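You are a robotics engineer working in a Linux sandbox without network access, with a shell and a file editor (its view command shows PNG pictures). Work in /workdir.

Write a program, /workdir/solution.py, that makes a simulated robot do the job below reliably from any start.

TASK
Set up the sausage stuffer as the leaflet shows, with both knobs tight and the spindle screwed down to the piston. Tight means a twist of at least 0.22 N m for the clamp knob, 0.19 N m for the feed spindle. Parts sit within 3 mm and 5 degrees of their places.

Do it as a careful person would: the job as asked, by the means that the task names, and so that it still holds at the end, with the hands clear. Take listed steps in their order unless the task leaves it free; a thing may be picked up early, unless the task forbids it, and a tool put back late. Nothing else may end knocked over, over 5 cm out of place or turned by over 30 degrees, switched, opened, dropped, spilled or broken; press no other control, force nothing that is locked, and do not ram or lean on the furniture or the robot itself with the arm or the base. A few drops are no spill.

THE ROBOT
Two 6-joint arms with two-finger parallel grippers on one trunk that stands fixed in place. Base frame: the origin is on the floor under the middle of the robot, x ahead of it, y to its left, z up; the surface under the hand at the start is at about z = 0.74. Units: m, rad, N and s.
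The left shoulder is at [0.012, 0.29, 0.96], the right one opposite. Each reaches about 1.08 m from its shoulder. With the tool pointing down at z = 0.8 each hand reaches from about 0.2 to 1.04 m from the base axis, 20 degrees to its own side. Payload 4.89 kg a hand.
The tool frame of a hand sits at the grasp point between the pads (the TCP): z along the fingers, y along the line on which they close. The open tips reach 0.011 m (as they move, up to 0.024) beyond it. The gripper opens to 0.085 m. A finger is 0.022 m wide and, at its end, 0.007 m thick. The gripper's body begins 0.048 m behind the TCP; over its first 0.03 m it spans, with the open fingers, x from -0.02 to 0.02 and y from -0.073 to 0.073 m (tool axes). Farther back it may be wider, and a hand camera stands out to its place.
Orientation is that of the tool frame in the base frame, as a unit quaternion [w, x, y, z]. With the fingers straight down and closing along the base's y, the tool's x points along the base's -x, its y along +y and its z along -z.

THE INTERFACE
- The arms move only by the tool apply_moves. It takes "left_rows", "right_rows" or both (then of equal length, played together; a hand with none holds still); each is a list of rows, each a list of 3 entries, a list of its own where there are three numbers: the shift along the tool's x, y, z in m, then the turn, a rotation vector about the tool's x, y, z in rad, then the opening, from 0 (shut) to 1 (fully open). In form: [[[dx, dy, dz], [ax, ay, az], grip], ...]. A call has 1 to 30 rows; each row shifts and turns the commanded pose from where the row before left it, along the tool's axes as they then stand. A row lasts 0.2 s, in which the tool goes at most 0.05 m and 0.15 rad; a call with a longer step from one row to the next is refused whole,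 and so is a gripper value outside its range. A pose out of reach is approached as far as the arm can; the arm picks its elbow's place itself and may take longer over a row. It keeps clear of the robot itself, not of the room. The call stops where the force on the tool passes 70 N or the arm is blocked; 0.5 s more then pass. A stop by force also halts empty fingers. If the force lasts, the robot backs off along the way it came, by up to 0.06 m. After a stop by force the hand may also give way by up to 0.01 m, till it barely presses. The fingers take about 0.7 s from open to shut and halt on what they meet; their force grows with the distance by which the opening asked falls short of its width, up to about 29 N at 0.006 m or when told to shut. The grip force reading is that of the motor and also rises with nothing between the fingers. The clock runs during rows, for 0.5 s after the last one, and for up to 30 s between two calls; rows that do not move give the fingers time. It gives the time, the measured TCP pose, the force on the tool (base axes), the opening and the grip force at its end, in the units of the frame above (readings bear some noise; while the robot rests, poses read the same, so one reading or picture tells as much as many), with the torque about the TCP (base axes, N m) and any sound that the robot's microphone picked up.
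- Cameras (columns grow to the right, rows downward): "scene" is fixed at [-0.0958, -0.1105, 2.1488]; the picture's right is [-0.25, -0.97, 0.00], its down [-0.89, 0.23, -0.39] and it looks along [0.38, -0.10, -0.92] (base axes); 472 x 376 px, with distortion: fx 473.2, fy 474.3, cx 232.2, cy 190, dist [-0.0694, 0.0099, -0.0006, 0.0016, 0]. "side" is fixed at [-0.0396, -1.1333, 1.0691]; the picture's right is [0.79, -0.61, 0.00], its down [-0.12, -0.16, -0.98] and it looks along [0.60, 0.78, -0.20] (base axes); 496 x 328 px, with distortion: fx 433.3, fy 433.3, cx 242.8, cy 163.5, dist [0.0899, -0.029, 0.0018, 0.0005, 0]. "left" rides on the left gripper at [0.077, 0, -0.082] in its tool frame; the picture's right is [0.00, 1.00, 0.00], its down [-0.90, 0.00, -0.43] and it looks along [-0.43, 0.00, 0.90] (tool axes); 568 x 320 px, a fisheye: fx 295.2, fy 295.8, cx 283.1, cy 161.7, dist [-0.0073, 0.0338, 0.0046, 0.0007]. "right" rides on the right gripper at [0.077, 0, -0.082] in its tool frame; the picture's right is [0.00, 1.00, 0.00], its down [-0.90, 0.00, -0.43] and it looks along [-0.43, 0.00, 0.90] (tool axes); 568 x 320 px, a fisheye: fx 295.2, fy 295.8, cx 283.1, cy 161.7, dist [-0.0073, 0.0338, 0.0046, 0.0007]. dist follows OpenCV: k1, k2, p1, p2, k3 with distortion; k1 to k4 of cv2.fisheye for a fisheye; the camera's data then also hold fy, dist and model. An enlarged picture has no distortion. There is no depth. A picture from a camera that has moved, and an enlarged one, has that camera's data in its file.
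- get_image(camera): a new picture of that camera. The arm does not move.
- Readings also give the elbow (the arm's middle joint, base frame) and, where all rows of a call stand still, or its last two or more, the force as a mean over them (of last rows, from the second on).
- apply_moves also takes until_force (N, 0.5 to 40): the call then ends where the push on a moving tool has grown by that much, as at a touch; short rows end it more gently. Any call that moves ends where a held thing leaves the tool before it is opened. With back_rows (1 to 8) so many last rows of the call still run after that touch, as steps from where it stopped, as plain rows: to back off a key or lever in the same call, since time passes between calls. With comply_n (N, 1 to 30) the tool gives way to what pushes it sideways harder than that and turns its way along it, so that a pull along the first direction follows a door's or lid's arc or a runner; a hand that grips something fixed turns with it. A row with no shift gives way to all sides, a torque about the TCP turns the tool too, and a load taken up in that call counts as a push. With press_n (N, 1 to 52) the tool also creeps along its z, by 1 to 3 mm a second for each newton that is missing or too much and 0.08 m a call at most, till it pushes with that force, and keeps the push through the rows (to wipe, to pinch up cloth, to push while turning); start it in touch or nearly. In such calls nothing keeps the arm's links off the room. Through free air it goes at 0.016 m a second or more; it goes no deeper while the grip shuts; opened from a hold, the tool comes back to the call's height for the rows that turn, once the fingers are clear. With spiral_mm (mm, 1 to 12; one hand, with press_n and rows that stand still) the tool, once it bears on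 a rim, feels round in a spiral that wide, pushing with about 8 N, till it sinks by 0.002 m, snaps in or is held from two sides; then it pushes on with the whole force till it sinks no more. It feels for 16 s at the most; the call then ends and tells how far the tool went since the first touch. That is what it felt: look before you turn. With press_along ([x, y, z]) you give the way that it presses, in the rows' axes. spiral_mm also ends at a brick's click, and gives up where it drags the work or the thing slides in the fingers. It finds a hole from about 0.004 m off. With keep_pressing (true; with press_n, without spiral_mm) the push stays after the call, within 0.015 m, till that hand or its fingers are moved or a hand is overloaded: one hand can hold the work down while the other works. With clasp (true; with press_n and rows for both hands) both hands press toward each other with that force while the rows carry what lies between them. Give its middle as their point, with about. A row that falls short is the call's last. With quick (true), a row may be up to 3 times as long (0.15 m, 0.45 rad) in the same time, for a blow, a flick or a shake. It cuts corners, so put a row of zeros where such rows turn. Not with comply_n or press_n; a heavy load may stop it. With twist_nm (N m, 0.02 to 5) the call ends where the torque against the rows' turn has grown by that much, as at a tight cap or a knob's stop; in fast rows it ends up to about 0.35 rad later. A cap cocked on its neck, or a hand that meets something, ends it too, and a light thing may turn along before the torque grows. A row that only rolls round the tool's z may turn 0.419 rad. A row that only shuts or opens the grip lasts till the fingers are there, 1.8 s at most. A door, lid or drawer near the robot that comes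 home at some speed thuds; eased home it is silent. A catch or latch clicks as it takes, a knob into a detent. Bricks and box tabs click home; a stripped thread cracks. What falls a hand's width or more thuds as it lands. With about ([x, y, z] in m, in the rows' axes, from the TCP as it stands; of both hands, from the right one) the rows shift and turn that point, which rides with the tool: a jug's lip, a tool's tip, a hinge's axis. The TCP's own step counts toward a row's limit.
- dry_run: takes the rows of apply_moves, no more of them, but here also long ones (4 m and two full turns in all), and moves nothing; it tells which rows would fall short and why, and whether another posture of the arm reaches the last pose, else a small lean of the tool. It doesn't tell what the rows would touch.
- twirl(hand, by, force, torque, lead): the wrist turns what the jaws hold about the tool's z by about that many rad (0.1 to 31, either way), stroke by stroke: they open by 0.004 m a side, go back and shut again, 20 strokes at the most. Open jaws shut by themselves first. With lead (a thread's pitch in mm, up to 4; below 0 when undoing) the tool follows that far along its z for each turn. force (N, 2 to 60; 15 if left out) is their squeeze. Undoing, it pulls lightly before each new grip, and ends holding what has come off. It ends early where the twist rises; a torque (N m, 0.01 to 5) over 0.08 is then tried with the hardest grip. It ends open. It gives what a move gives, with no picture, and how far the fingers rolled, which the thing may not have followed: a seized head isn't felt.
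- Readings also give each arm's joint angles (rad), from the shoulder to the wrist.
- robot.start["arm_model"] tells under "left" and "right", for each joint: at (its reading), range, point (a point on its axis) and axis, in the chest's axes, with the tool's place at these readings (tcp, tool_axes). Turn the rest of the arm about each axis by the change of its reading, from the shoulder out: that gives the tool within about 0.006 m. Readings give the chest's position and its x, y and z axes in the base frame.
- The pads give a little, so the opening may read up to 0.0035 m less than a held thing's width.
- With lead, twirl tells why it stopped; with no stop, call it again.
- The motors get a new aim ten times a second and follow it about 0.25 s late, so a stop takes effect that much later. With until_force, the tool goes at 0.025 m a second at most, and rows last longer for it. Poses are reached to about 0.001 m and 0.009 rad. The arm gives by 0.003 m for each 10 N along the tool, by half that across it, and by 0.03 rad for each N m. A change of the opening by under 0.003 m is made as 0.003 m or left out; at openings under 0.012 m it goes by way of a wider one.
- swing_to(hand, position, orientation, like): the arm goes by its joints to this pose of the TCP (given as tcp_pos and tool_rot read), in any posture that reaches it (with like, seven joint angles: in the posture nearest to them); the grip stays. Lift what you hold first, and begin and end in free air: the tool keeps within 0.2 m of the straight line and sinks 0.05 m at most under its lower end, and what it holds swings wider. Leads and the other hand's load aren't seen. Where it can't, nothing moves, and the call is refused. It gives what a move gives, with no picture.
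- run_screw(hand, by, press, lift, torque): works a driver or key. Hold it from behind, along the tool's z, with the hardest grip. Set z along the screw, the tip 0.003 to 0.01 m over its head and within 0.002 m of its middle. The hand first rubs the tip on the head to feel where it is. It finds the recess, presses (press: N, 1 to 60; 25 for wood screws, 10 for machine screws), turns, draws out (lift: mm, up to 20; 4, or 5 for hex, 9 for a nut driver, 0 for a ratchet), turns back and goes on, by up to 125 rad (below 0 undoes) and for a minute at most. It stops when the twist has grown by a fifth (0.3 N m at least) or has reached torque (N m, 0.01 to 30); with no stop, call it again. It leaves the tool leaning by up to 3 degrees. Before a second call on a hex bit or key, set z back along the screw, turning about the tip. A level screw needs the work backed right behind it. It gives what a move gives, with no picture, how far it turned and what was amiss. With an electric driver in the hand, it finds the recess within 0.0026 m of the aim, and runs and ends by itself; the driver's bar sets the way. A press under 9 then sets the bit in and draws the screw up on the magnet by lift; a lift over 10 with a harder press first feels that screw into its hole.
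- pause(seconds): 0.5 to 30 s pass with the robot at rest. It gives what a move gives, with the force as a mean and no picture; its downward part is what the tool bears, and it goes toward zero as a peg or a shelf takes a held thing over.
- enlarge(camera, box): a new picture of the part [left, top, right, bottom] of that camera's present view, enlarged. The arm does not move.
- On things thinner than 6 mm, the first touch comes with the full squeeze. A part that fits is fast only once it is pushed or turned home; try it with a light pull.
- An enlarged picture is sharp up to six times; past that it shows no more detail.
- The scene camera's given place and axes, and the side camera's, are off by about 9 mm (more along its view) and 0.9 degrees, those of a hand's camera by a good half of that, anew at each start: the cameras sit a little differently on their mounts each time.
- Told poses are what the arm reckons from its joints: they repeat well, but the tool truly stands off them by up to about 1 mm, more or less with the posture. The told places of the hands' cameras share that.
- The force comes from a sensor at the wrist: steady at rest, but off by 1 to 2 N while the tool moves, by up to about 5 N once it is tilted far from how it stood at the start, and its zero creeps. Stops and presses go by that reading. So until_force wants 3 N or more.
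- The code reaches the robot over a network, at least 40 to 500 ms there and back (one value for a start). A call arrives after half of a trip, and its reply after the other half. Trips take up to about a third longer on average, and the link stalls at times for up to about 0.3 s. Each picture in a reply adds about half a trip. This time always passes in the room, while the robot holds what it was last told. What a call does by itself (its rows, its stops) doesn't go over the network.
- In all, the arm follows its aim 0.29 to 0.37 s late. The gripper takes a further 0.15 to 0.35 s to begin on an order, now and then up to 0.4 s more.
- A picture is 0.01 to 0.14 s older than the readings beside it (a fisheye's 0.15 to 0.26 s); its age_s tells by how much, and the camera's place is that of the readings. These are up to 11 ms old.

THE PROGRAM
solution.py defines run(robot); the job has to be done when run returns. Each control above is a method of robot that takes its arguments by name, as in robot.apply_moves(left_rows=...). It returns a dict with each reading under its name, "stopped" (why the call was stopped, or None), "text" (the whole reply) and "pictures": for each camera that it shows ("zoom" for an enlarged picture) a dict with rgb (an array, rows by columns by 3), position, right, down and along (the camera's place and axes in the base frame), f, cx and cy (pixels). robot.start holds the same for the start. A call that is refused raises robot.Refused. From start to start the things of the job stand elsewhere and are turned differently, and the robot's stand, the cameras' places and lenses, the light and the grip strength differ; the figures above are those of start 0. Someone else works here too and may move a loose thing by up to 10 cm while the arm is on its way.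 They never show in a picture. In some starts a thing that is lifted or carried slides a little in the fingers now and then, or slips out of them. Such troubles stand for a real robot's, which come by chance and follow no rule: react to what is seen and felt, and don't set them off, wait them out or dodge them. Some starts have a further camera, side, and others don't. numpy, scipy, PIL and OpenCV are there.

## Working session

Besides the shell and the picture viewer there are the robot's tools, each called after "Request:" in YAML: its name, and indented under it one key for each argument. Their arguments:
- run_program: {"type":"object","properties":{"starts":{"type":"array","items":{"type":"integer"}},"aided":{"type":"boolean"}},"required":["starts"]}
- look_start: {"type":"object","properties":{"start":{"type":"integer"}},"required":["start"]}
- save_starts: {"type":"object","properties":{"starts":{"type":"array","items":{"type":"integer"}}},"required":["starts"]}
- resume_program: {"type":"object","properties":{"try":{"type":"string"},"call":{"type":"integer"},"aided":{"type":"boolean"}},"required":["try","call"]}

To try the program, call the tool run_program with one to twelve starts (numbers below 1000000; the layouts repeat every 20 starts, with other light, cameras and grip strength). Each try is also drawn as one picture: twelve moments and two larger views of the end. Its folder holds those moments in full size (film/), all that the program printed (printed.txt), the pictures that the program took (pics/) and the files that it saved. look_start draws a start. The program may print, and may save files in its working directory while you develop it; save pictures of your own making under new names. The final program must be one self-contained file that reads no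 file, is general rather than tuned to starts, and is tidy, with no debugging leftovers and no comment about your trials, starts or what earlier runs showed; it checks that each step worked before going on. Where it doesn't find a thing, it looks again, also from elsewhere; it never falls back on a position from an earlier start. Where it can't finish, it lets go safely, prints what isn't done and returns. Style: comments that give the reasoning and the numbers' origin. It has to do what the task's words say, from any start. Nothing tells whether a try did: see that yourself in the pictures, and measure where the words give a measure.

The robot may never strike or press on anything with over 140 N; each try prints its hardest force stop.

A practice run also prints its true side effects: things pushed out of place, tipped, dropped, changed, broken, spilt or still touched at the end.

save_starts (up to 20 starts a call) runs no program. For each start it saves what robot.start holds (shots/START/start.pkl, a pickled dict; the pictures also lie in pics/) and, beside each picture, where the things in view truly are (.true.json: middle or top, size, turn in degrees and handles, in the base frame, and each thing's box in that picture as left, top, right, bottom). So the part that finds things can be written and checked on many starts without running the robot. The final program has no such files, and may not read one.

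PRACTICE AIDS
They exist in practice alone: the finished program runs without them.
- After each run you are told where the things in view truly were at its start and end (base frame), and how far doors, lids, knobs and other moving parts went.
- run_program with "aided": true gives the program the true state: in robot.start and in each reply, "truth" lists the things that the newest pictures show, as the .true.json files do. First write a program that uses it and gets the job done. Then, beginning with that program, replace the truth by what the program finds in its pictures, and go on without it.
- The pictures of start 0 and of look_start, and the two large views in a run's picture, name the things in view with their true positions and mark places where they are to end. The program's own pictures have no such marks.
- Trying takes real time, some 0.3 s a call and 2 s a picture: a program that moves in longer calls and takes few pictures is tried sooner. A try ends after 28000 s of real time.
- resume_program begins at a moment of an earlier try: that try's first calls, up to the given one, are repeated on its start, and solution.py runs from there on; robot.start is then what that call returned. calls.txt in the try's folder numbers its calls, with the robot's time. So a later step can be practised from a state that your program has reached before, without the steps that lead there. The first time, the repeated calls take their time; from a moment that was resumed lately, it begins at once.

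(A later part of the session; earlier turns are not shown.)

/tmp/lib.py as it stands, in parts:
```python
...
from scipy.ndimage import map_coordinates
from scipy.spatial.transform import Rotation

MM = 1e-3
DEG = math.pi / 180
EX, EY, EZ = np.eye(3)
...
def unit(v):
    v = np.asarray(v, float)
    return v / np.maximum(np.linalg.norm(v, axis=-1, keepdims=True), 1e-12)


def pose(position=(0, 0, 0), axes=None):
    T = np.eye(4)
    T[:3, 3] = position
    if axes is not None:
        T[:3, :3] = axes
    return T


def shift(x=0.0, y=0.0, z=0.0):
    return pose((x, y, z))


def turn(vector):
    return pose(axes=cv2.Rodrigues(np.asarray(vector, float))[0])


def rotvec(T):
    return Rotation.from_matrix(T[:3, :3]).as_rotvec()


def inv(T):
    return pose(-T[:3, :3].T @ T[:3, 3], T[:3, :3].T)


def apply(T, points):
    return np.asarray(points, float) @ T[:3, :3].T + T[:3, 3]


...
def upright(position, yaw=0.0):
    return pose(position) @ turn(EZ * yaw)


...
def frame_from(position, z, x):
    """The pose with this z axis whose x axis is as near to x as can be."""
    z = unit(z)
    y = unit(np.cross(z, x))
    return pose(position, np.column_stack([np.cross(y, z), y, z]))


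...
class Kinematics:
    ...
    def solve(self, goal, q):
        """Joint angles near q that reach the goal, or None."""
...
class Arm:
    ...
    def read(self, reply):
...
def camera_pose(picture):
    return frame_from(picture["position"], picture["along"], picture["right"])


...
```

View /tmp/a.png

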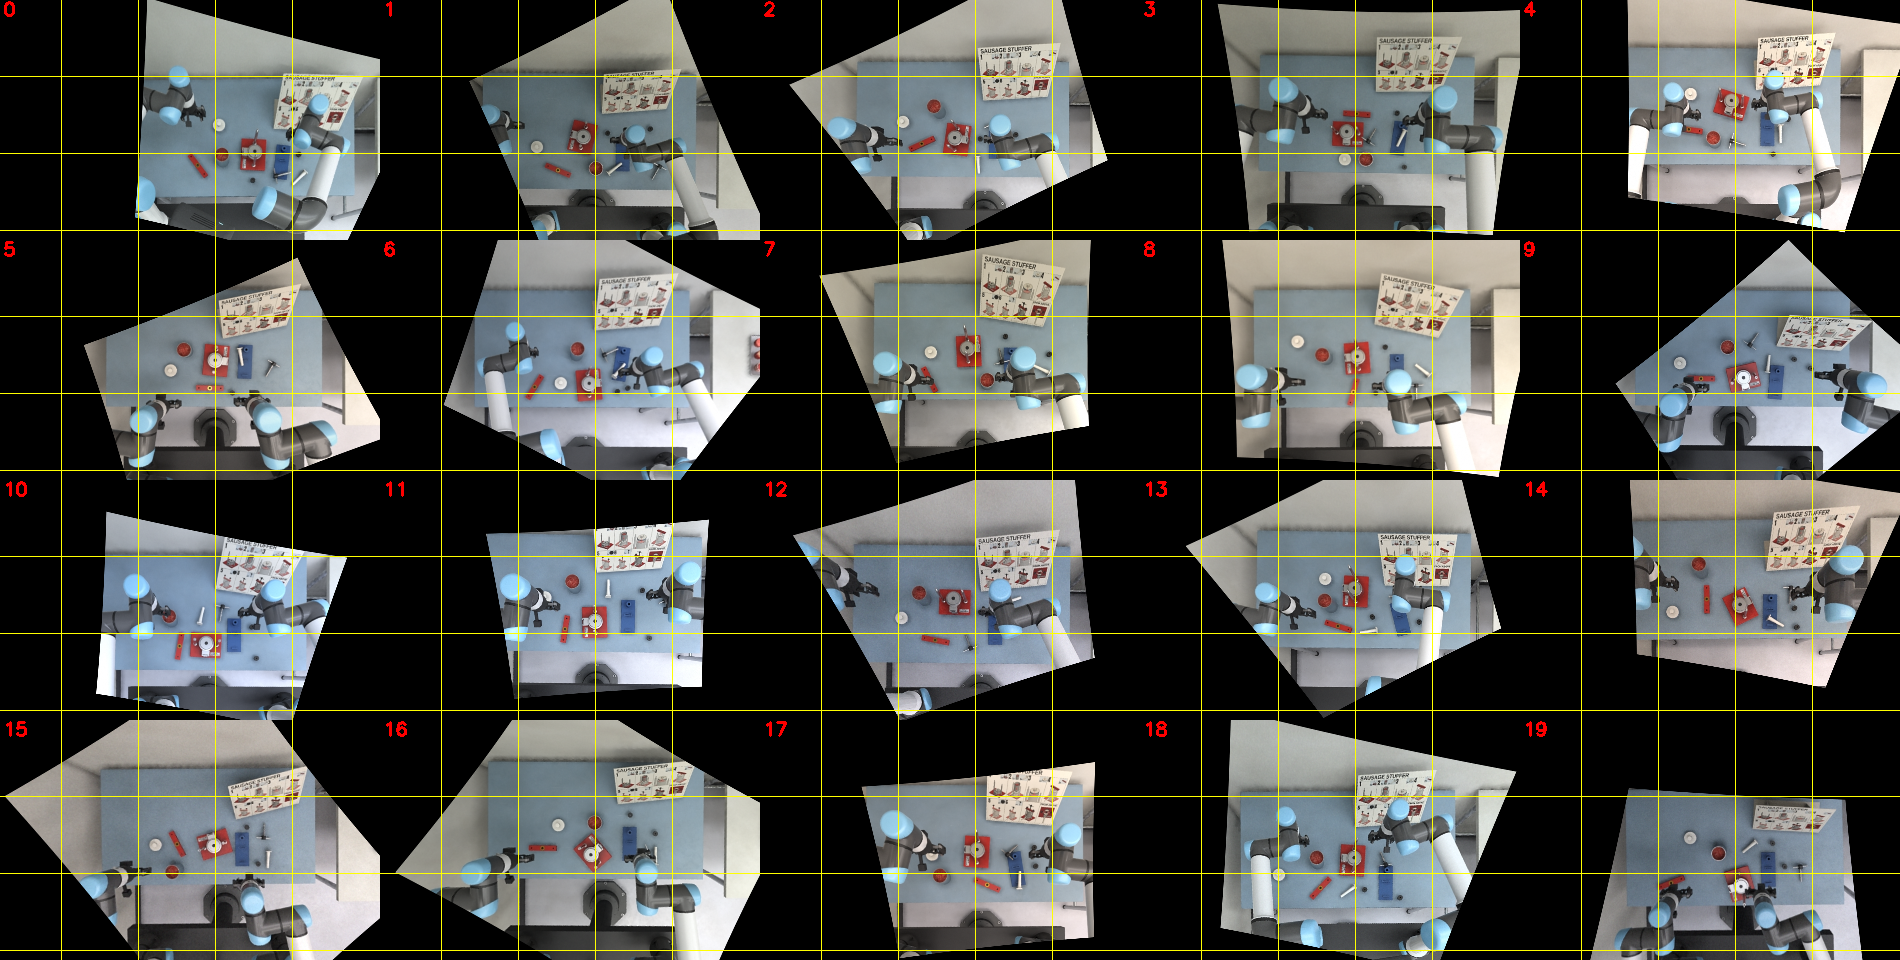

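```bash
cd /workdir; sed -i 's/^from scipy.spatial.transform import Rotation/from scipy.spatial import ConvexHull\nfrom scipy.spatial.transform import Rotation/' src/a_base.py
cat > src/b0_solid.py <<'E'


# ----------------------------------------------------------------------------
# Shapes. Everything is a list of convex solids; the same solids give the
# outlines to fit, tell what hides what, and keep the hands clear of things.
# ----------------------------------------------------------------------------

class Solid:
    """A convex piece. `look` names the contrast at its outline (see CONTRAST); None means it is not fitted."""

    def __init__(self, corners_mm, look=None):
        self.corners = np.array(corners_mm, float) * MM
        self.look = look
        self.planes = np.unique(ConvexHull(self.corners).equations.round(7), axis=0)
        self.middle = self.corners.mean(0)
        self.radius = np.linalg.norm(self.corners - self.middle, axis=1).max()

    def distance(self, points):
        """A lower bound of each point's distance from the solid; negative inside."""
        return (points @ self.planes[:, :3].T + self.planes[:, 3]).max(1)

    def entry(self, eye, points):
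        """Where the rays from the eye to the points enter the solid (1 is at the point); inf if they miss it."""
        height = self.planes[:, :3] @ eye + self.planes[:, 3]
        rate = (points - eye) @ self.planes[:, :3].T
        crossing = -height / np.where(np.abs(rate) < 1e-12, 1e-12, rate)
        near = np.where(rate < 0, crossing, -np.inf).max(1)
        far = np.where(rate >= 0, crossing, np.inf).min(1)
        return np.where((near < far) & (far > 0), near, np.inf)


def box(x, y, z, look=None):
    return Solid(list(itertools.product(x, y, z)), look)


def rings(profile, sides=40, at=(0, 0)):
    """Corners of a body of revolution about z, from (radius, z) pairs."""
    a = np.arange(sides) * 2 * math.pi / sides
    return np.vstack([np.column_stack([at[0] + r * np.cos(a), at[1] + r * np.sin(a), np.full(sides, z)]) for r, z in profile])


def lathe(profile, look=None, sides=40, at=(0, 0)):
    return Solid(rings(profile, sides, at), look)


def disc(radius, z, look, at=(0, 0)):
    """A round mark or a hole's mouth, lying on a face at height z."""
    return lathe([(radius, z), (radius, z + 0.05)], look, at=at)
E
cat > src/d_fit.py <<'E'


# Weights of red, green and blue in a quantity that is higher inside a piece than around it.
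# They are linear in the pixel values, so blur does not shift an edge.
CONTRAST = {
    "red": (1.0, -1.0, 0.0),
    "white": (1.0, 0.0, 0.0),
    "bright": (0.0, 1.0, 0.0),
    "dark": (-0.33, -0.33, -0.33),
    "brass": (0.0, 1.0, -1.0),
    "blue": (-1.0, 0.0, 0.5),
    "steel": (1.0, 0.0, -0.6),
}


class View:
    """An enlarged (pinhole) picture. `fix` leads from the camera's told pose to its true one."""

    def __init__(self, picture, fix=np.eye(4), hiders=()):
        self.rgb = cv2.GaussianBlur(picture["rgb"].astype(np.float32), (0, 0), 0.8)
        self.f, self.centre = picture["f"], np.array([picture["cx"], picture["cy"]])
        self.size = np.array(self.rgb.shape[1::-1])
        self.told, self.fix = camera_pose(picture), fix
        self.hiders = list(hiders)

    @property
    def T(self):
        return self.told @ self.fix

    def pixels(self, rays):
        return self.f * rays[:, :2] / np.maximum(rays[:, 2:], 1e-3) + self.centre

    def project(self, points):
        return self.pixels(apply(inv(self.T), points))

    def holds(self, pixels, margin=0):
        return ((pixels >= margin) & (pixels <= self.size - 1 - margin)).all(-1)

    def colours(self, pixels):
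        x, y = np.moveaxis(np.atleast_3d(pixels).astype(np.float32), -1, 0)
        return cv2.remap(self.rgb, x, y, cv2.INTER_LINEAR, borderMode=cv2.BORDER_REPLICATE)

    def outline(self, shape, T, spacing=5.0):
        """Visible outline points of a shape at T: in its own axes, their outward normals, their solids' numbers."""
        to_camera = inv(self.T) @ T
        points, normals, owners = [np.zeros((0, 3))], [np.zeros((0, 2))], [np.zeros(0, int)]
        for number, solid in enumerate(shape):
            rays = apply(to_camera, solid.corners)
            if solid.look is None or rays[:, 2].min() < 0.02:
                continue
            flat = self.pixels(rays)
            loop = cv2.convexHull(flat.astype(np.float32), returnPoints=False).ravel()
            sides = flat[np.roll(loop, -1)] - flat[loop]
            lengths = np.linalg.norm(sides, axis=1)
            ends = np.cumsum(lengths)
            count = int(np.clip(ends[-1] / spacing, 16, 400))
            along = (np.arange(count) + 0.5) * ends[-1] / count
            k = np.searchsorted(ends, along)
            back = ((ends[k] - along) / lengths[k])[:, None]
            points.append(solid.corners[loop[k]] * back + solid.corners[np.roll(loop, -1)[k]] * (1 - back))
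            normals.append(unit(sides[k][:, ::-1] * (1, -1)))
            owners.append(np.full(count, number))
        points, normals, owners = np.vstack(points), np.vstack(normals), np.concatenate(owners)
        seen = self.holds(self.pixels(apply(to_camera, points)), 3)
        points, normals, owners = points[seen], normals[seen], owners[seen]

        # A point is left out behind any solid, and in front of one that looks the same.
        eye = inv(to_camera)[:3, 3]
        seen = np.ones(len(points), bool)
        looks = np.array([str(solid.look) for solid in shape])[owners]
        limit = 1 - 0.7 * MM / np.linalg.norm(points - eye, axis=1)
        for number, solid in enumerate(shape):
            entry = solid.entry(eye, points)
            seen &= (owners == number) | ((entry > limit) & ((looks != solid.look) | np.isinf(entry)))
        for other, place in self.hiders:
            there = apply(inv(place) @ T, np.vstack([eye, points]))
            for solid in other:
                seen &= solid.entry(there[0], there[1:]) > limit
        return points[seen], normals[seen], owners[seen]

    def edges(self, shape, T, reach):
        """Looks up to `reach` m to both sides of the outline for each piece's kind of edge.

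        Returns the outline's points, normals and owners, the edge's offset along the normal (px) and its strength.
        """
        points, normals, owners = self.outline(shape, T)
        if len(points) == 0:
            return points, normals, owners, np.zeros(0), np.zeros(0)
        rays = apply(inv(self.T) @ T, points)
        reach = max(2.5, reach * self.f / np.median(rays[:, 2]))
        steps = np.arange(-math.ceil(reach) - 2, math.ceil(reach) + 3)
        across = self.pixels(rays)[:, None] + steps[:, None] * normals[:, None]
        tangents = normals[:, None, ::-1] * (1, -1)
        colours = sum(self.colours(across + k * tangents) for k in (-1.5, 0, 1.5)) / 3
        weights = np.array([CONTRAST.get(solid.look, (0, 0, 0)) for solid in shape])[owners]
        profile = np.einsum("nkc,nc->nk", colours, weights)
        fall, steps = profile[:, :-2] - profile[:, 2:], steps[1:-1]
        peaks = (fall[:, 1:-1] >= fall[:, :-2]) & (fall[:, 1:-1] >= fall[:, 2:])
        merit = np.sqrt(np.maximum(fall[:, 1:-1], 0)) * peaks * np.exp(-0.5 * (steps[1:-1] / reach) ** 2)
        rows, best = np.arange(len(points)), merit.argmax(1) + 1
        before, top, after = (fall[rows, best + k] for k in (-1, 0, 1))
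        offsets = steps[best] + np.clip(0.5 * (after - before) / np.maximum(2 * top - before - after, 1e-6), -0.5, 0.5)
        return points, normals, owners, offsets, np.where(merit.max(1) > 0, top, 0.0)


def twist(values):
    return pose(values[:3]) @ turn(values[3:])


def fit(shape, T, views, freedom, reach, camera_freedom=None):
    """Moves a shape from T until its outline lies on the pictures' edges.

    `freedom` is the spread allowed along and about the shape's own axes. With `camera_freedom`, the views' common
    camera correction is fitted too. Returns the pose and the share of the outline that found its edge.
    """
    first, first_fix = T, views[0].fix
    spread = np.r_[freedom, camera_freedom] if camera_freedom is not None else np.array(freedom, float)
    for stage in np.r_[reach * 0.72 ** np.arange(max(0, math.log(0.8 * MM / reach, 0.72))), [0.8 * MM] * 3]:
        rows, offsets, weights, scales = [], [], [], []
        for view in views:
            points, normals, _, offset, strength = view.edges(shape, T, stage)
            to_camera = inv(view.T) @ T
            rays = apply(to_camera, points)
            slope = view.f / rays[:, 2:] * np.column_stack([normals, -(normals * rays[:, :2]).sum(1) / rays[:, 2]])
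            own = slope @ to_camera[:3, :3]
            rows.append(np.hstack([own, np.cross(points, own), -slope, -np.cross(rays, slope)])[:, :len(spread)])
            offsets.append(offset)
            weights.append(np.clip((strength - 4) / 12, 0, 1))
            scales.append(np.maximum(0.7, 0.35 * stage * view.f / rays[:, 2]))
        J, offset, weight, scale = np.vstack(rows), *map(np.concatenate, (offsets, weights, scales))
        if weight.sum() < 10:
            return T, 0.0
        drift = np.concatenate([np.r_[D[:3, 3], rotvec(D)] for D in (inv(first) @ T, inv(first_fix) @ views[0].fix)])
        step = np.zeros(len(spread))
        for _ in range(4):
            # Neighbouring points err together, so each counts as good to only three times the robust scale.
            w = weight / (1 + ((offset - J @ step) / scale) ** 2) / (3 * scale) ** 2
            step = np.linalg.solve(J.T @ (J * w[:, None]) + np.diag(spread ** -2.0),
                                   J.T @ (w * offset) - drift[:len(spread)] / spread ** 2)
        T = T @ twist(step[:6])
        if camera_freedom is not None:
            fix = views[0].fix @ twist(step[6:])
            for view in views:
                view.fix = fix
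    return T, float(np.mean((weight > 0.3) & (np.abs(offset - J @ step) < 2 * scale)))
E
cat > dev/tools.py <<'E'
import sys,glob,pickle,json,os
_src=''.join(open(f).read() for f in sorted(glob.glob('/workdir/src/*.py')))
open('/tmp/lib.py','w').write(_src)
exec(compile(_src,'/tmp/lib.py','exec'))
from PIL import Image, ImageDraw
from scipy.optimize import least_squares
np.set_printoptions(precision=3,suppress=True,linewidth=170)
def overlay(view,items,reach=0.001,zoom=1,label=''):
    im=np.clip(view.rgb,0,255).astype(np.uint8).copy()
    if zoom!=1: im=cv2.resize(im,None,fx=zoom,fy=zoom,interpolation=cv2.INTER_CUBIC)
    for shape,T in items:
        p,n,o,off,st=view.edges(shape,T,reach)
        if len(p)==0: continue
        for q,a,s in zip(view.project(apply(T,p)),off,st):
            c=(0,255,0) if s>8 and abs(a)<1.5 else (255,0,255)
            cv2.circle(im,tuple(int(round(((x+0.5)*zoom-0.5)*8)) for x in q),8,c,-1,cv2.LINE_AA,3)
    cv2.putText(im,str(label),(3,18),0,0.6,(255,255,0),2)
    return im
def sheet(ims,out='/tmp/a.png',cols=3,s=None):
    ims=[Image.fromarray(i) for i in ims]
    if s: ims=[i.resize((s,int(s*i.height/i.width)),Image.LANCZOS) for i in ims]
    w=max(i.width for i in ims);h=max(i.height for i in ims)
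    W=Image.new('RGB',(w*min(cols,len(ims)),h*((len(ims)+cols-1)//cols)))
    for k,i in enumerate(ims): W.paste(i,((k%cols)*w,(k//cols)*h))
    W.save(out)
def ortho(view,T,x,y,res):
    xs=np.arange(x[0],x[1],res); ys=np.arange(y[1],y[0],-res)
    X,Y=np.meshgrid(xs,ys); P=apply(T,np.stack([X,Y,X*0],-1).reshape(-1,3)*MM)
    im=np.clip(view.colours(view.project(P).reshape(len(ys),len(xs),2)),0,255).astype(np.uint8)
    return im
def fitdims(make,dims,free,poses,groups,reach=(3,2,1.2,0.8,0.8),posefree=(1,1,1,0,0,1),cams=None):
    """groups: list of (pose index, view). cams: list of lists of views sharing a fix."""
    dims=dict(dims); poses=list(poses); pf=np.array(posefree,bool); cams=cams or []
    for rc in reach:
        shape=make(**dims); obs=[]
        for pi,v in groups:
            p,n,o,off,st=v.edges(shape,poses[pi],rc*MM); k=st>8
            obs.append((pi,v,o[k],v.project(apply(poses[pi],p[k]))+n[k]*off[k,None]))
        fx0=[c[0].fix for c in cams]; cache={}
        def unpack(x):
            d=dict(dims); d.update({k:dims[k]+x[i] for i,k in enumerate(free)}); i=len(free); P=[]
            for T in poses:
                t=np.zeros(6); t[pf]=x[i:i+pf.sum()]; i+=pf.sum(); P.append(T@twist(t*[MM,MM,MM,.01,.01,.01]))
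            for c,f0 in zip(cams,fx0):
                f=f0@twist(x[i:i+6]*[MM,MM,MM,.003,.003,.003]); i+=6
                for v in c: v.fix=f
            return d,P
        def res(x):
            d,P=unpack(x); key=tuple(d.values())
            if key not in cache: cache[key]=make(**d)
            sh=cache[key]; out=[]
            for pi,v,o,t in obs:
                for j in np.unique(o):
                    fl=v.project(apply(P[pi],sh[j].corners)); lp=fl[cv2.convexHull(fl.astype(np.float32),returnPoints=False).ravel()]
                    sd=np.roll(lp,-1,0)-lp; ok=np.linalg.norm(sd,axis=1)>0.05; nn=unit(sd[ok][:,::-1]*(1,-1))
                    out.append((t[o==j]@nn.T-(lp[ok]*nn).sum(1)).max(1))
            return np.r_[np.concatenate(out),x*0.02]
        n=len(free)+pf.sum()*len(poses)+6*len(cams)
        def jac(x):
            r0=res(x); return np.column_stack([(res(x+0.05*e)-r0)/0.05 for e in np.eye(n)])
        r=least_squares(res,np.zeros(n),jac,loss='cauchy',f_scale=max(0.5,rc*0.6),max_nfev=4)
        dims,poses=unpack(r.x)
    print('median res',np.median(np.abs(r.fun)),'n',len(r.fun)); print({k:round(float(v),2) for k,v in dims.items()})
    return dims,poses
def show(T): return np.r_[T[:3,3]*1000,rotvec(T)/DEG]
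E
cat > /tmp/t.py <<'E'
exec(open('/workdir/dev/tools.py').read())
V=pickle.load(open('/workdir/runs/004_start0/views.pkl','rb'))
vs=[View(v) for v in V]
def make(px=100,y0=-80,y1=80,pz=12,bev=3,zs=46,rs=47,zt=56,rt=36,rh=11,post=70,rc=12,zc=18,zp=166,rp=8,lx0=-92,lx1=-32,ly0=-72,ly1=-48,ztop=188,rst=4):
    plate=Solid([(sx*(px-a),(y1-b if sy>0 else y0+b),z) for sx in(-1,1) for sy in (-1,1) for a,b,z in
       [(0,bev,bev),(bev,0,bev),(0,bev,pz-bev),(bev,0,pz-bev),(bev,bev,pz),(bev,bev,0)]+[(bev*u,bev*v,zz) for u,v,w in((.29,1,.29),(1,.29,.29),(.29,.29,1),(.42,.42,.42)) for zz in (bev*w,pz-bev*w)]],'red')
    S=[plate,lathe([(rs,pz),(rs,zs-0.3)]),disc(rs,zs,'bright'),lathe([(39,zs),(39,zt-3),(rt,zt)]),disc(rh,zt,'dark'),
       box((lx0,lx1),(ly0,ly1),(pz,pz+0.1),'bright'),box((-23,23),(-76,-42),(pz,50))]
    for s in(-1,1):
        at=(s*post,0)
        S+=[disc(rc,zc,'bright',at),lathe([(rp,zc),(rp,zp-0.3)],at=at),disc(rp,zp,'steel',at),lathe([(rst,zp),(rst,ztop-1),(rst-1,ztop)],'white',at=at)]
    return S
T=upright((0.484,-0.242,0.74),177*DEG)
import inspect
D={k:p.default for k,p in inspect.signature(make).parameters.items()}
r=[vs[i] for i in range(15)]; l=[vs[i] for i in (29,30,31,32,33,34)]
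sheet([overlay(vs[i],[(make(),T)],label=i) for i in (5,7,30)])
E
python3 /tmp/t.py
```

```text
(no output)
```

View /tmp/a.png

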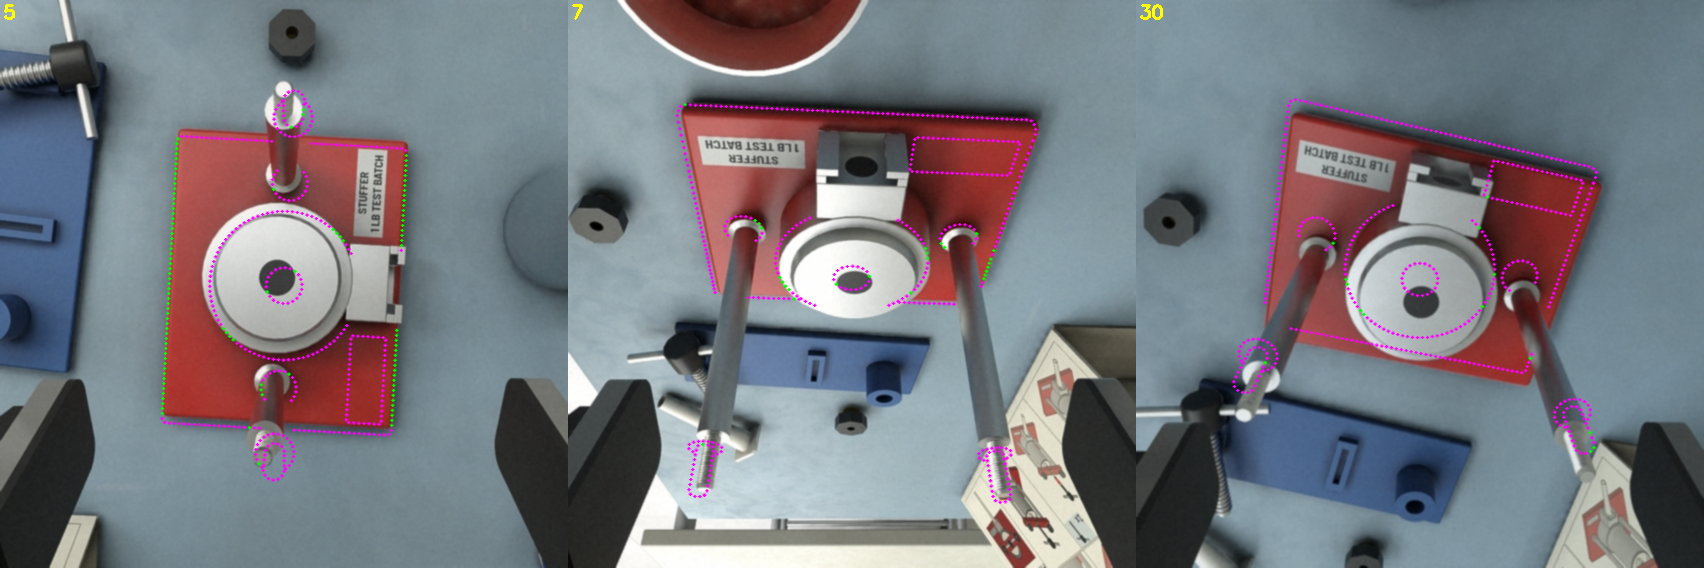

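```bash
cd /workdir; cat > /tmp/t.py <<'E'
exec(open('/workdir/dev/tools.py').read())
V=pickle.load(open('/workdir/runs/004_start0/views.pkl','rb'))
vs=[View(v) for v in V]
def make(px=100,y0=-85,y1=75,pz=12,bev=3,zs=46,rs=47,zt=56,rt=36,rh=11,post=70,rc=12,zc=18,zp=166,rp=8,lx0=32,lx1=92,ly0=-76,ly1=-56,ztop=188,rst=4):
    plate=Solid([(sx*(px-a),(y1-b if sy>0 else y0+b),z) for sx in(-1,1) for sy in (-1,1) for a,b,z in
       [(0,bev,bev),(bev,0,bev),(0,bev,pz-bev),(bev,0,pz-bev),(bev,bev,pz),(bev,bev,0)]+[(bev*u,bev*v,zz) for u,v,w in((.29,1,.29),(1,.29,.29),(.29,.29,1),(.42,.42,.42)) for zz in (bev*w,pz-bev*w)]],'red')
    S=[plate,lathe([(rs-.3,pz),(rs-.3,zs-0.3)]),disc(rs,zs,'bright'),lathe([(39,zs+.2),(39,zt-3),(rt,zt)]),disc(rh,zt,'dark'),
       box((lx0,lx1),(ly0,ly1),(pz,pz+0.1),'bright'),box((-25,25),(-80,-42),(pz,47))]
    for s in(-1,1):
        at=(s*post,0)
        S+=[disc(rc,zc,'bright',at),lathe([(rp-.2,zc),(rp-.2,zp-0.3)],at=at),disc(rp,zp,'steel',at),lathe([(rst,zp),(rst,ztop-1),(rst-1,ztop)],'white',at=at)]
    return S
T=upright((0.484,-0.242,0.74),177*DEG)@shift(0,0.005,0)
import inspect
D={k:p.default for k,p in inspect.signature(make).parameters.items()}
r=[vs[i] for i in range(15)]; l=[vs[i] for i in (29,30,31,32,33,34)]
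for g in (r,l):
    T1,sc=fit(make(),T,[v for v in g if v.f<600],(.01,.01,.001,.002,.002,.05),0.015,(.005,)*3+(.01,)*3); print(show(T1),sc,show(g[0].fix))
    for v in g: v.fix=g[0].fix
D,P=fitdims(make,D,[k for k in D if k not in('px',)],[T1],[(0,v) for v in r+l],cams=[r,l],reach=(4,2.5,1.5,1,0.8),posefree=(1,1,0,0,0,1))
print(show(P[0]),show(r[0].fix),show(l[0].fix))
for i in list(range(15))+[29,30,31,32,33,34]:
    T2,sc=fit(make(**D),P[0],[vs[i]],(.01,.01,.01,.0005,.0005,.05),0.002); print(i,show(inv(P[0])@T2),round(sc,2))
pickle.dump((D,P[0],r[0].fix,l[0].fix),open('/workdir/dev/cal0.pkl','wb'))
sheet([overlay(vs[i],[(make(**D),P[0])],label=i) for i in (6,7,30)])
E
time python3 /tmp/t.py
```

```text
[ 483.357 -248.892  741.76     0.096    0.27   176.751] 0.7025177218284038 [-1.761  0.054 -1.058 -0.597 -0.091  0.182]
[ 484.324 -249.268  740.249    0.012    0.072  176.841] 0.7081367924528302 [-0.536 -8.775  4.526 -0.25  -0.154  0.027]
median res 0.3696181847162734 n 7233
{'px': 100.0, 'y0': -84.29, 'y1': 75.11, 'pz': 13.6, 'bev': 3.81, 'zs': 50.19, 'rs': 46.95, 'zt': 58.9, 'rt': 36.0, 'rh': 10.95, 'post': 70.22, 'rc': 12.03, 'zc': 19.52, 'zp': 165.64, 'rp': 6.62, 'lx0': 31.06, 'lx1': 92.53, 'ly0': -70.44, 'ly1': -58.29, 'ztop': 187.49, 'rst': 3.45}
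[ 483.489 -248.927  740.249    0.012    0.072  176.827] [-1.992  3.354 -1.168 -0.129 -0.083  0.127] [-1.925 -9.244  4.363 -0.38   0.049  0.087]
0 [ 0.086 -0.091  0.289  0.001  0.001  0.036] 0.83
1 [ 0.074 -0.373  0.774  0.    -0.     0.018] 0.86
2 [ 0.218 -0.553  0.521  0.001 -0.    -0.051] 0.82
3 [-0.01  -0.266  0.335 -0.001 -0.     0.024] 0.85
4 [-0.425  0.181  0.109 -0.004 -0.002 -0.002] 0.84
5 [ 0.302 -0.088  0.994 -0.002 -0.002  0.004] 0.85
6 [ 0.106 -0.068  0.074  0.002 -0.001  0.061] 0.88
7 [ 0.295 -0.526  0.869 -0.004 -0.003 -0.022] 0.83
8 [ 0.082  0.209  0.079 -0.006 -0.002 -0.019] 0.98
9 [-0.316 -0.064 -0.623  0.    -0.004 -0.008] 0.74
10 [ 1.273 -0.362  0.787  0.002 -0.003  0.17 ] 0.83
11 [-0.166 -1.537 -0.964  0.003 -0.003  0.017] 0.81
12 [ 0.014 -0.15  -0.222  0.001 -0.     0.083] 0.92
13 [-0.029  0.233 -0.44   0.002  0.001 -0.014] 0.86
14 [ 0.144 -0.236  0.376 -0.001 -0.006 -0.003] 0.92
29 [-0.863  0.128 -0.681 -0.003  0.006  0.037] 0.79
30 [-1.05   0.079 -0.469  0.004  0.005 -0.085] 0.82
31 [-0.835 -0.254 -0.682  0.004 -0.002  0.049] 0.82
32 [-0.904 -0.024 -1.314 -0.007 -0.     0.039] 0.76
33 [-0.044 -0.098  0.166  0.    -0.    -0.041] 0.88
34 [-0.349  0.66  -0.792  0.001 -0.    -0.124] 0.88
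real	0m21.762s
user	0m22.792s
sys	0m0.428s
```

View /tmp/a.png

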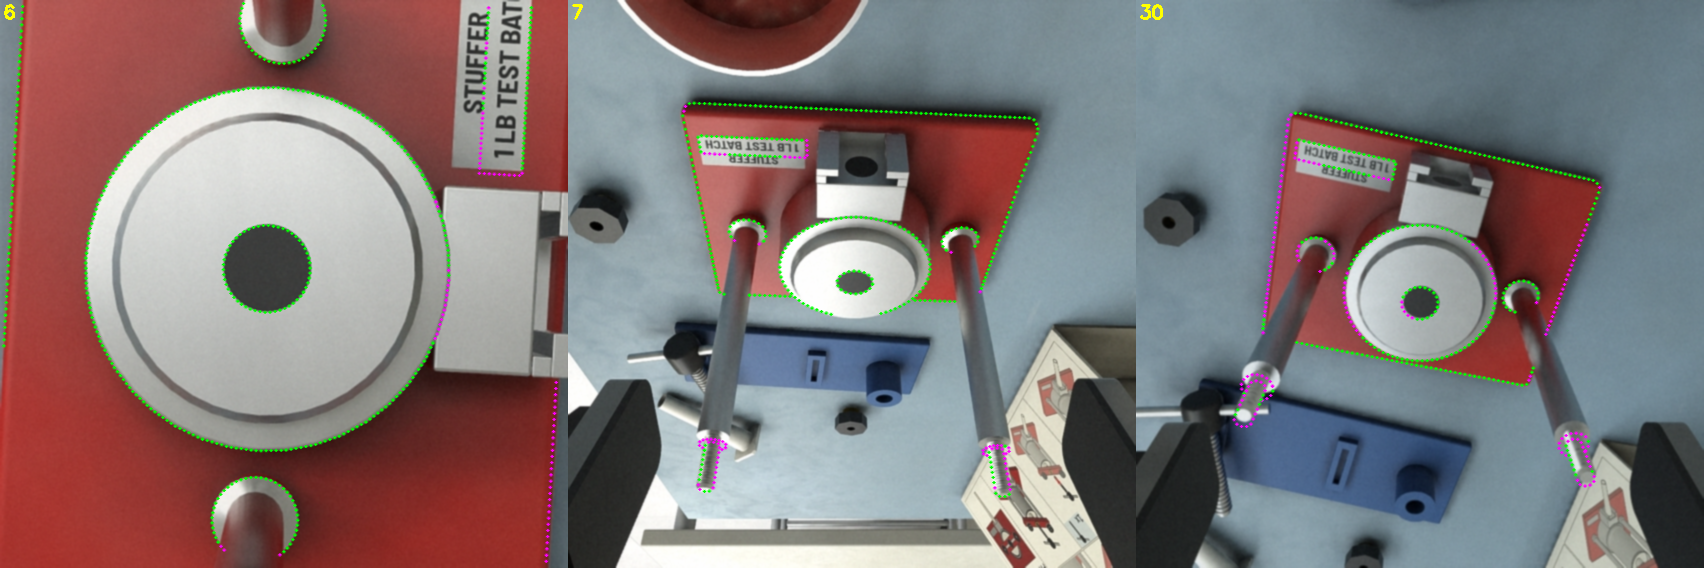

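```bash
cd /workdir; cat > /tmp/t.py <<'E'
exec(open('/workdir/dev/tools.py').read())
V=pickle.load(open('/workdir/runs/004_start0/views.pkl','rb'))
D0,T,fr,fl=pickle.load(open('/workdir/dev/cal0.pkl','rb'))
vs=[View(v,fr if v['side']=='right' else fl) for v in V]
def make(px=100,y0=-84,y1=76,pz=12,bev=3,zs=50,rs=47,zt=58,rt=36,rh=11,post=70,rc=12,zc=18,zp=162,rp=8,lx0=32,lx1=92,ly0=-70,ly1=-50,ztop=188,rst=4,zb=0,by0=-78,bx=25,bz=48,by1=-70):
    plate=Solid([(sx*(px-a),(y1-b if sy>0 else y0+b),z) for sx in(-1,1) for sy in (-1,1) for a,b,z in
       [(bev*u,bev*v,zz) for u,v,w in((0,1,1),(1,0,1),(1,1,0),(.29,1,.29),(1,.29,.29),(.29,.29,1),(.42,.42,.42)) for zz in (zb+bev*w,pz-bev*w)]],'red')
    S=[plate,lathe([(rs-.3,pz),(rs-.3,zs-0.3)]),disc(rs,zs,'bright'),lathe([(39,zs+.2),(39,zt-3),(rt,zt)]),disc(rh,zt,'dark'),
       box((lx0,lx1),(ly0,ly1),(pz,pz+0.1),'bright'),box((-25,25),(-80,-42),(pz,49))]
    for s in(-1,1):
        at=(s*post,0)
        S+=[disc(rc,zc,'bright',at),lathe([(rp-.2,zc),(rp-.2,zp-0.3)],at=at),disc(rp,zp,'steel',at),lathe([(rst,zp),(rst,ztop-1),(rst-1,ztop)],'steel',at=at)]
    return S
import inspect
D={k:p.default for k,p in inspect.signature(make).parameters.items()}
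idx=[0,1,2,3,4,5,7,9,11,13,29,30,31,32]
P=[fit(make(),T,[vs[i]],(.003,)*3+(.005,)*3,0.003)[0] for i in idx]
D,P=fitdims(make,D,[k for k in D if k not in('post','pz','by0','bx','bz','by1')],P,[(k,vs[i]) for k,i in enumerate(idx)],reach=(2,1.2,0.8),posefree=(1,)*6)
for i,p in zip(idx,P): print(i,show(inv(T)@p))
ims=[]
for i,z in ((6,48),(33,48),(34,48),(14,48)):
    T2,_=fit(make(**D),T,[vs[i]],(.002,)*3+(.002,)*3,0.002)
    im=ortho(vs[i],T2@shift(z=z*MM),(-30,30),(-90,-40),0.125)
    for y in range(-90,-40,5): cv2.line(im,(0,int((-40-y)*8)),(12,int((-40-y)*8)),(255,255,0),1); cv2.putText(im,str(y),(14,int((-40-y)*8)+4),0,0.4,(255,255,0))
    for x in range(-30,30,5): cv2.line(im,(int((x+30)*8),390),(int((x+30)*8),400),(255,255,0),1); cv2.putText(im,str(x),(int((x+30)*8)-8,386),0,0.4,(255,255,0))
    ims.append(im)
sheet(ims,cols=4)
E
time python3 /tmp/t.py
```

```text
median res 0.12929313669677356 n 5544
{'px': 99.62, 'y0': -84.59, 'y1': 74.7, 'pz': 12.0, 'bev': 3.38, 'zs': 48.21, 'rs': 46.83, 'zt': 56.91, 'rt': 36.0, 'rh': 10.86, 'post': 70.0, 'rc': 12.03, 'zc': 17.81, 'zp': 158.73, 'rp': 7.96, 'lx0': 31.88, 'lx1': 91.99, 'ly0': -70.18, 'ly1': -50.02, 'ztop': 184.43, 'rst': 3.86, 'zb': 0.41, 'by0': -78.0, 'bx': 25.0, 'bz': 48.0, 'by1': -70.0}
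0 [ 0.726  0.064  3.247  0.164 -0.223 -0.027]
1 [ 0.193 -0.693  3.406 -0.011 -0.048 -0.04 ]
2 [-0.314 -0.684  3.366  0.06   0.109 -0.042]
3 [-0.272  0.365  3.096  0.207  0.06  -0.008]
4 [-0.183  0.842  2.872  0.197 -0.055  0.002]
5 [ 0.325  0.049  3.527  0.153 -0.195 -0.028]
7 [ 0.4   -2.026  3.655 -0.179 -0.162 -0.072]
9 [ 2.215  0.067  2.425  0.124 -0.18  -0.071]
11 [-0.05   1.043  2.488  0.274 -0.026 -0.019]
13 [ 0.919 -0.435  2.682  0.003 -0.147 -0.061]
29 [-0.357  0.229  1.823 -0.044  0.463  0.051]
30 [-1.02  -0.159  1.981  0.537  0.369  0.026]
31 [-1.055  0.002  1.411  0.549 -0.273  0.052]
32 [-0.867  0.703  1.298 -0.289 -0.109  0.047]
real	0m26.492s
user	0m26.612s
sys	0m0.455s
```

View /tmp/a.png

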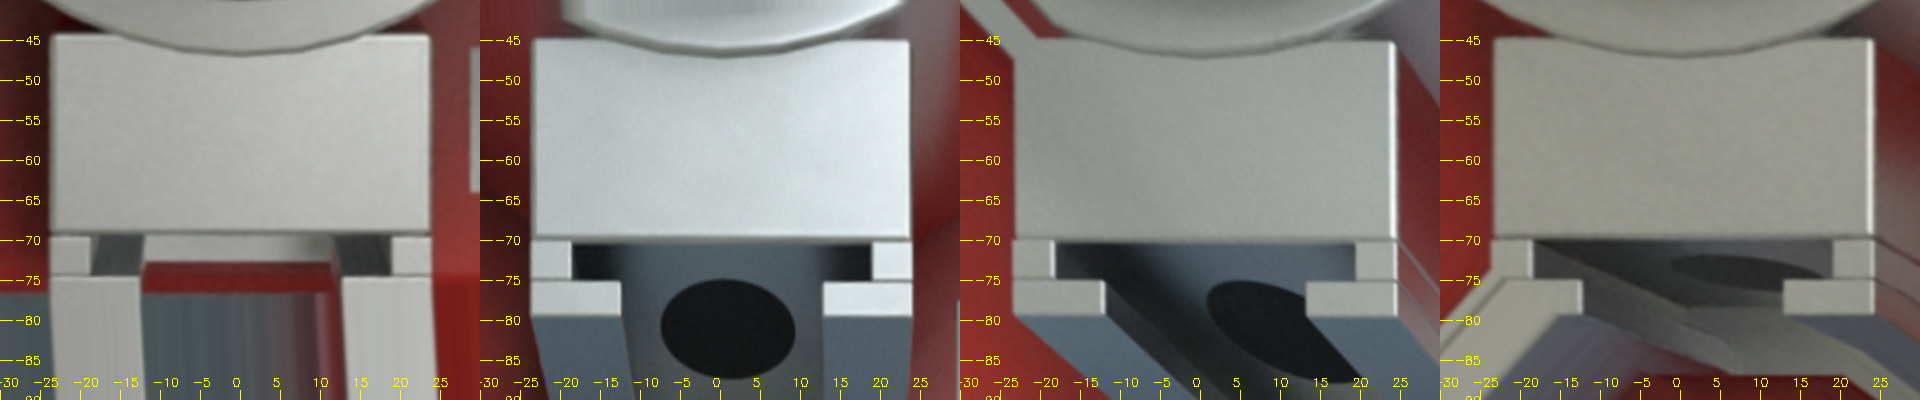

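```bash
cd /workdir; cat > /tmp/t.py <<'E'
exec(open('/workdir/dev/tools.py').read())
import inspect
V=pickle.load(open('/workdir/runs/004_start0/views.pkl','rb'))
D0,T,fr,fl=pickle.load(open('/workdir/dev/cal0.pkl','rb'))
vs=[View(v,fr if v['side']=='right' else fl) for v in V]
def defaults(f): return {k:p.default for k,p in inspect.signature(f).parameters.items()}
ims=[]
def do(make,T,idx,fixed,free0,pf,reach=0.008,showi=None):
    D=defaults(make); P=[]
    T,sc=fit(make(),T,[vs[i] for i in idx],free0,reach); print(make.__name__,show(T),sc)
    P=[fit(make(),T,[vs[i]],(.002,)*3+(.003,)*3,0.003)[0] for i in idx]
    D,P=fitdims(make,D,[k for k in D if k not in fixed],P,[(k,vs[i]) for k,i in enumerate(idx)],reach=(2,1.2,0.8,0.6),posefree=pf)
    for i,p in zip(idx,P): print(i,show(p))
    for i,p in zip(idx,P):
        if i in showi: ims.append(overlay(vs[i],[(make(**D),p)],label=i))
def horn(w=18,t=4,c=2,r0=12,z1=55,r1=8.5,r2=8,L=112):
    sq=[(sx*a,sy*b,z) for sx in(-1,1) for sy in(-1,1) for a,b in((w,w-c),(w-c,w)) for z in(0,t)]
    return [Solid(sq,'white'),lathe([(r0,t),(r1,z1)],'white'),lathe([(r1,z1),(r2,L)],'white')]
a=(-136-90)*DEG; d=np.array([math.cos(a)*math.cos(5*DEG),math.sin(a)*math.cos(5*DEG),-math.sin(5*DEG)])
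do(horn,frame_from(np.array([.328,-.534,.753])-d*0.056,d,EZ),[20,21,22],['L'],(.01,)*3+(.1,)*3,(1,)*6,showi=[20,21])
def spindle(L=108,h0=84,rh=15,ch=3,zb=96,rb=4,lb=50,rs=7):
    bar=rings([(rb,0),(rb,1)],20)[:20,:2]
    return [lathe([(rh,h0),(rh,L-ch),(rh-ch,L)],'dark'),lathe([(rs-2,0),(rs,2),(rs,h0)],'steel')]+[Solid([(s*x,p[0],zb+p[1]) for x in(rh-1,lb) for p in bar],'steel') for s in(-1,1)]
a=(-168-90)*DEG; d=np.array([math.cos(a),math.sin(a),-0.07])
do(spindle,frame_from(np.array([.35,-.424,.766])-d*0.054,d,np.cross(d,EZ)),[23,25],['L'],(.01,)*3+(.1,)*3,(1,)*6,showi=[23])
def barrel(ri=41,ro=43,zm=70,rm=40,H=100):
    return [disc(ri,H,'red'),disc(ro,H-0.1,'white')]
do(barrel,upright((.449,-.044,.74)),[35,36,37],['H','zm','rm','ro'],(.01,.01,.002,.001,.001,.001),(1,1,1,0,0,0),showi=[36])
def piston(r=39.5,h=14,c=1,rb=12,H=32,z0=5,z1=9):
    return [lathe([(r-c,0),(r,c),(r,h-c),(r-c,h)],'white'),lathe([(rb,h),(rb,H-1),(rb-1,H)])]
do(piston,upright((.674,-.023,.74)),[38,39],['H','rb','z0','z1','c','r'],(.01,.01,.002,.001,.001,.001),(1,1,1,0,0,0),showi=[38])
def bridge(l=88,w=17,h=14,rb=13,rn=7,rh=4.5,x=70,zb=14):
    return [box((-l,l),(-w,w),(0,h),'red'),disc(rb,zb+0.01,'brass'),disc(rn,zb+.2,'nobrass'),disc(rh,h,'nored',(x,0)),disc(rh,h,'nored',(-x,0))]
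CONTRAST['nobrass']=(0,-1,1); CONTRAST['nored']=(-1,0.5,0)
do(bridge,upright((.417,.116,.74),37*DEG),[40,41,42],['l'],(.01,.01,.002,.001,.001,.1),(1,1,1,0,0,1),showi=[41])
sheet(ims,cols=3)
# meat level
for i in (35,36,37):
  for z in (68,70,72,74,76):
    Tb,_=fit([disc(41,100,'red')],upright((.449,-.044,.74)),[vs[i]],(.01,.01,.003,.001,.001,.001),0.006)
E
time python3 /tmp/t.py
```

```text
horn [ 366.61  -575.252  756.828  -38.079  -89.442  -34.148] 0.9093567251461988
median res 0.08060599215070852 n 696
{'w': 18.12, 't': 3.51, 'c': 3.07, 'r0': 11.72, 'z1': 53.25, 'r1': 8.53, 'r2': 8.06, 'L': 112.0}
20 [ 366.896 -575.299  757.466  -37.703  -88.983  -34.543]
21 [ 366.312 -575.233  757.111  -37.742  -89.614  -34.422]
22 [ 367.256 -575.816  755.144  -37.861  -89.014  -34.275]
spindle [ 364.098 -473.305  752.614  -90.383  -11.935    6.133] 0.4482200647249191
median res 0.322320706935443 n 495
{'L': 108.0, 'h0': 83.87, 'rh': 14.96, 'ch': 1.14, 'zb': 97.69, 'rb': 3.47, 'lb': 49.69, 'rs': 5.56}
23 [ 364.94  -472.999  755.195  -94.042  -11.099    6.624]
25 [ 365.094 -472.954  754.969  -94.009  -11.17     6.524]
barrel [447.156 -46.191 739.223   0.003   0.002  -0.   ] 0.7093117408906883
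median res 0.2226364355918804 n 1127
{'ri': 40.85, 'ro': 43.0, 'zm': 70.0, 'rm': 40.0, 'H': 100.0}
35 [447.116 -46.181 739.438   0.003   0.002  -0.   ]
36 [449.057 -44.332 738.941  -0.272  -0.079   0.001]
37 [448.173 -46.278 738.559   0.014  -0.18   -0.   ]
piston [674.01  -25.196 739.448  -0.015  -0.004   0.   ] 0.9333333333333333
median res 0.17384510815159615 n 467
{'r': 39.5, 'h': 15.22, 'c': 1.0, 'rb': 12.0, 'H': 32.0, 'z0': 5.0, 'z1': 9.0}
38 [673.758 -26.399 737.288  -0.164  -0.039   0.005]
39 [675.593 -25.409 736.992  -0.018  -0.122   0.   ]
bridge [415.77  114.204 738.18    0.003   0.005  36.644] 0.7721518987341772
median res 0.09819067325628339 n 983
{'l': 88.0, 'w': 16.95, 'h': 13.32, 'rb': 14.09, 'rn': 7.46, 'rh': 4.76, 'x': 70.1, 'zb': 14.34}
40 [415.344 113.928 739.209  -0.007   0.028  36.641]
41 [416.916 115.117 738.405  -0.032   0.132  36.82 ]
42 [416.361 114.128 738.326   0.071  -0.153  36.665]
real	0m6.415s
user	0m8.489s
sys	0m0.343s
```

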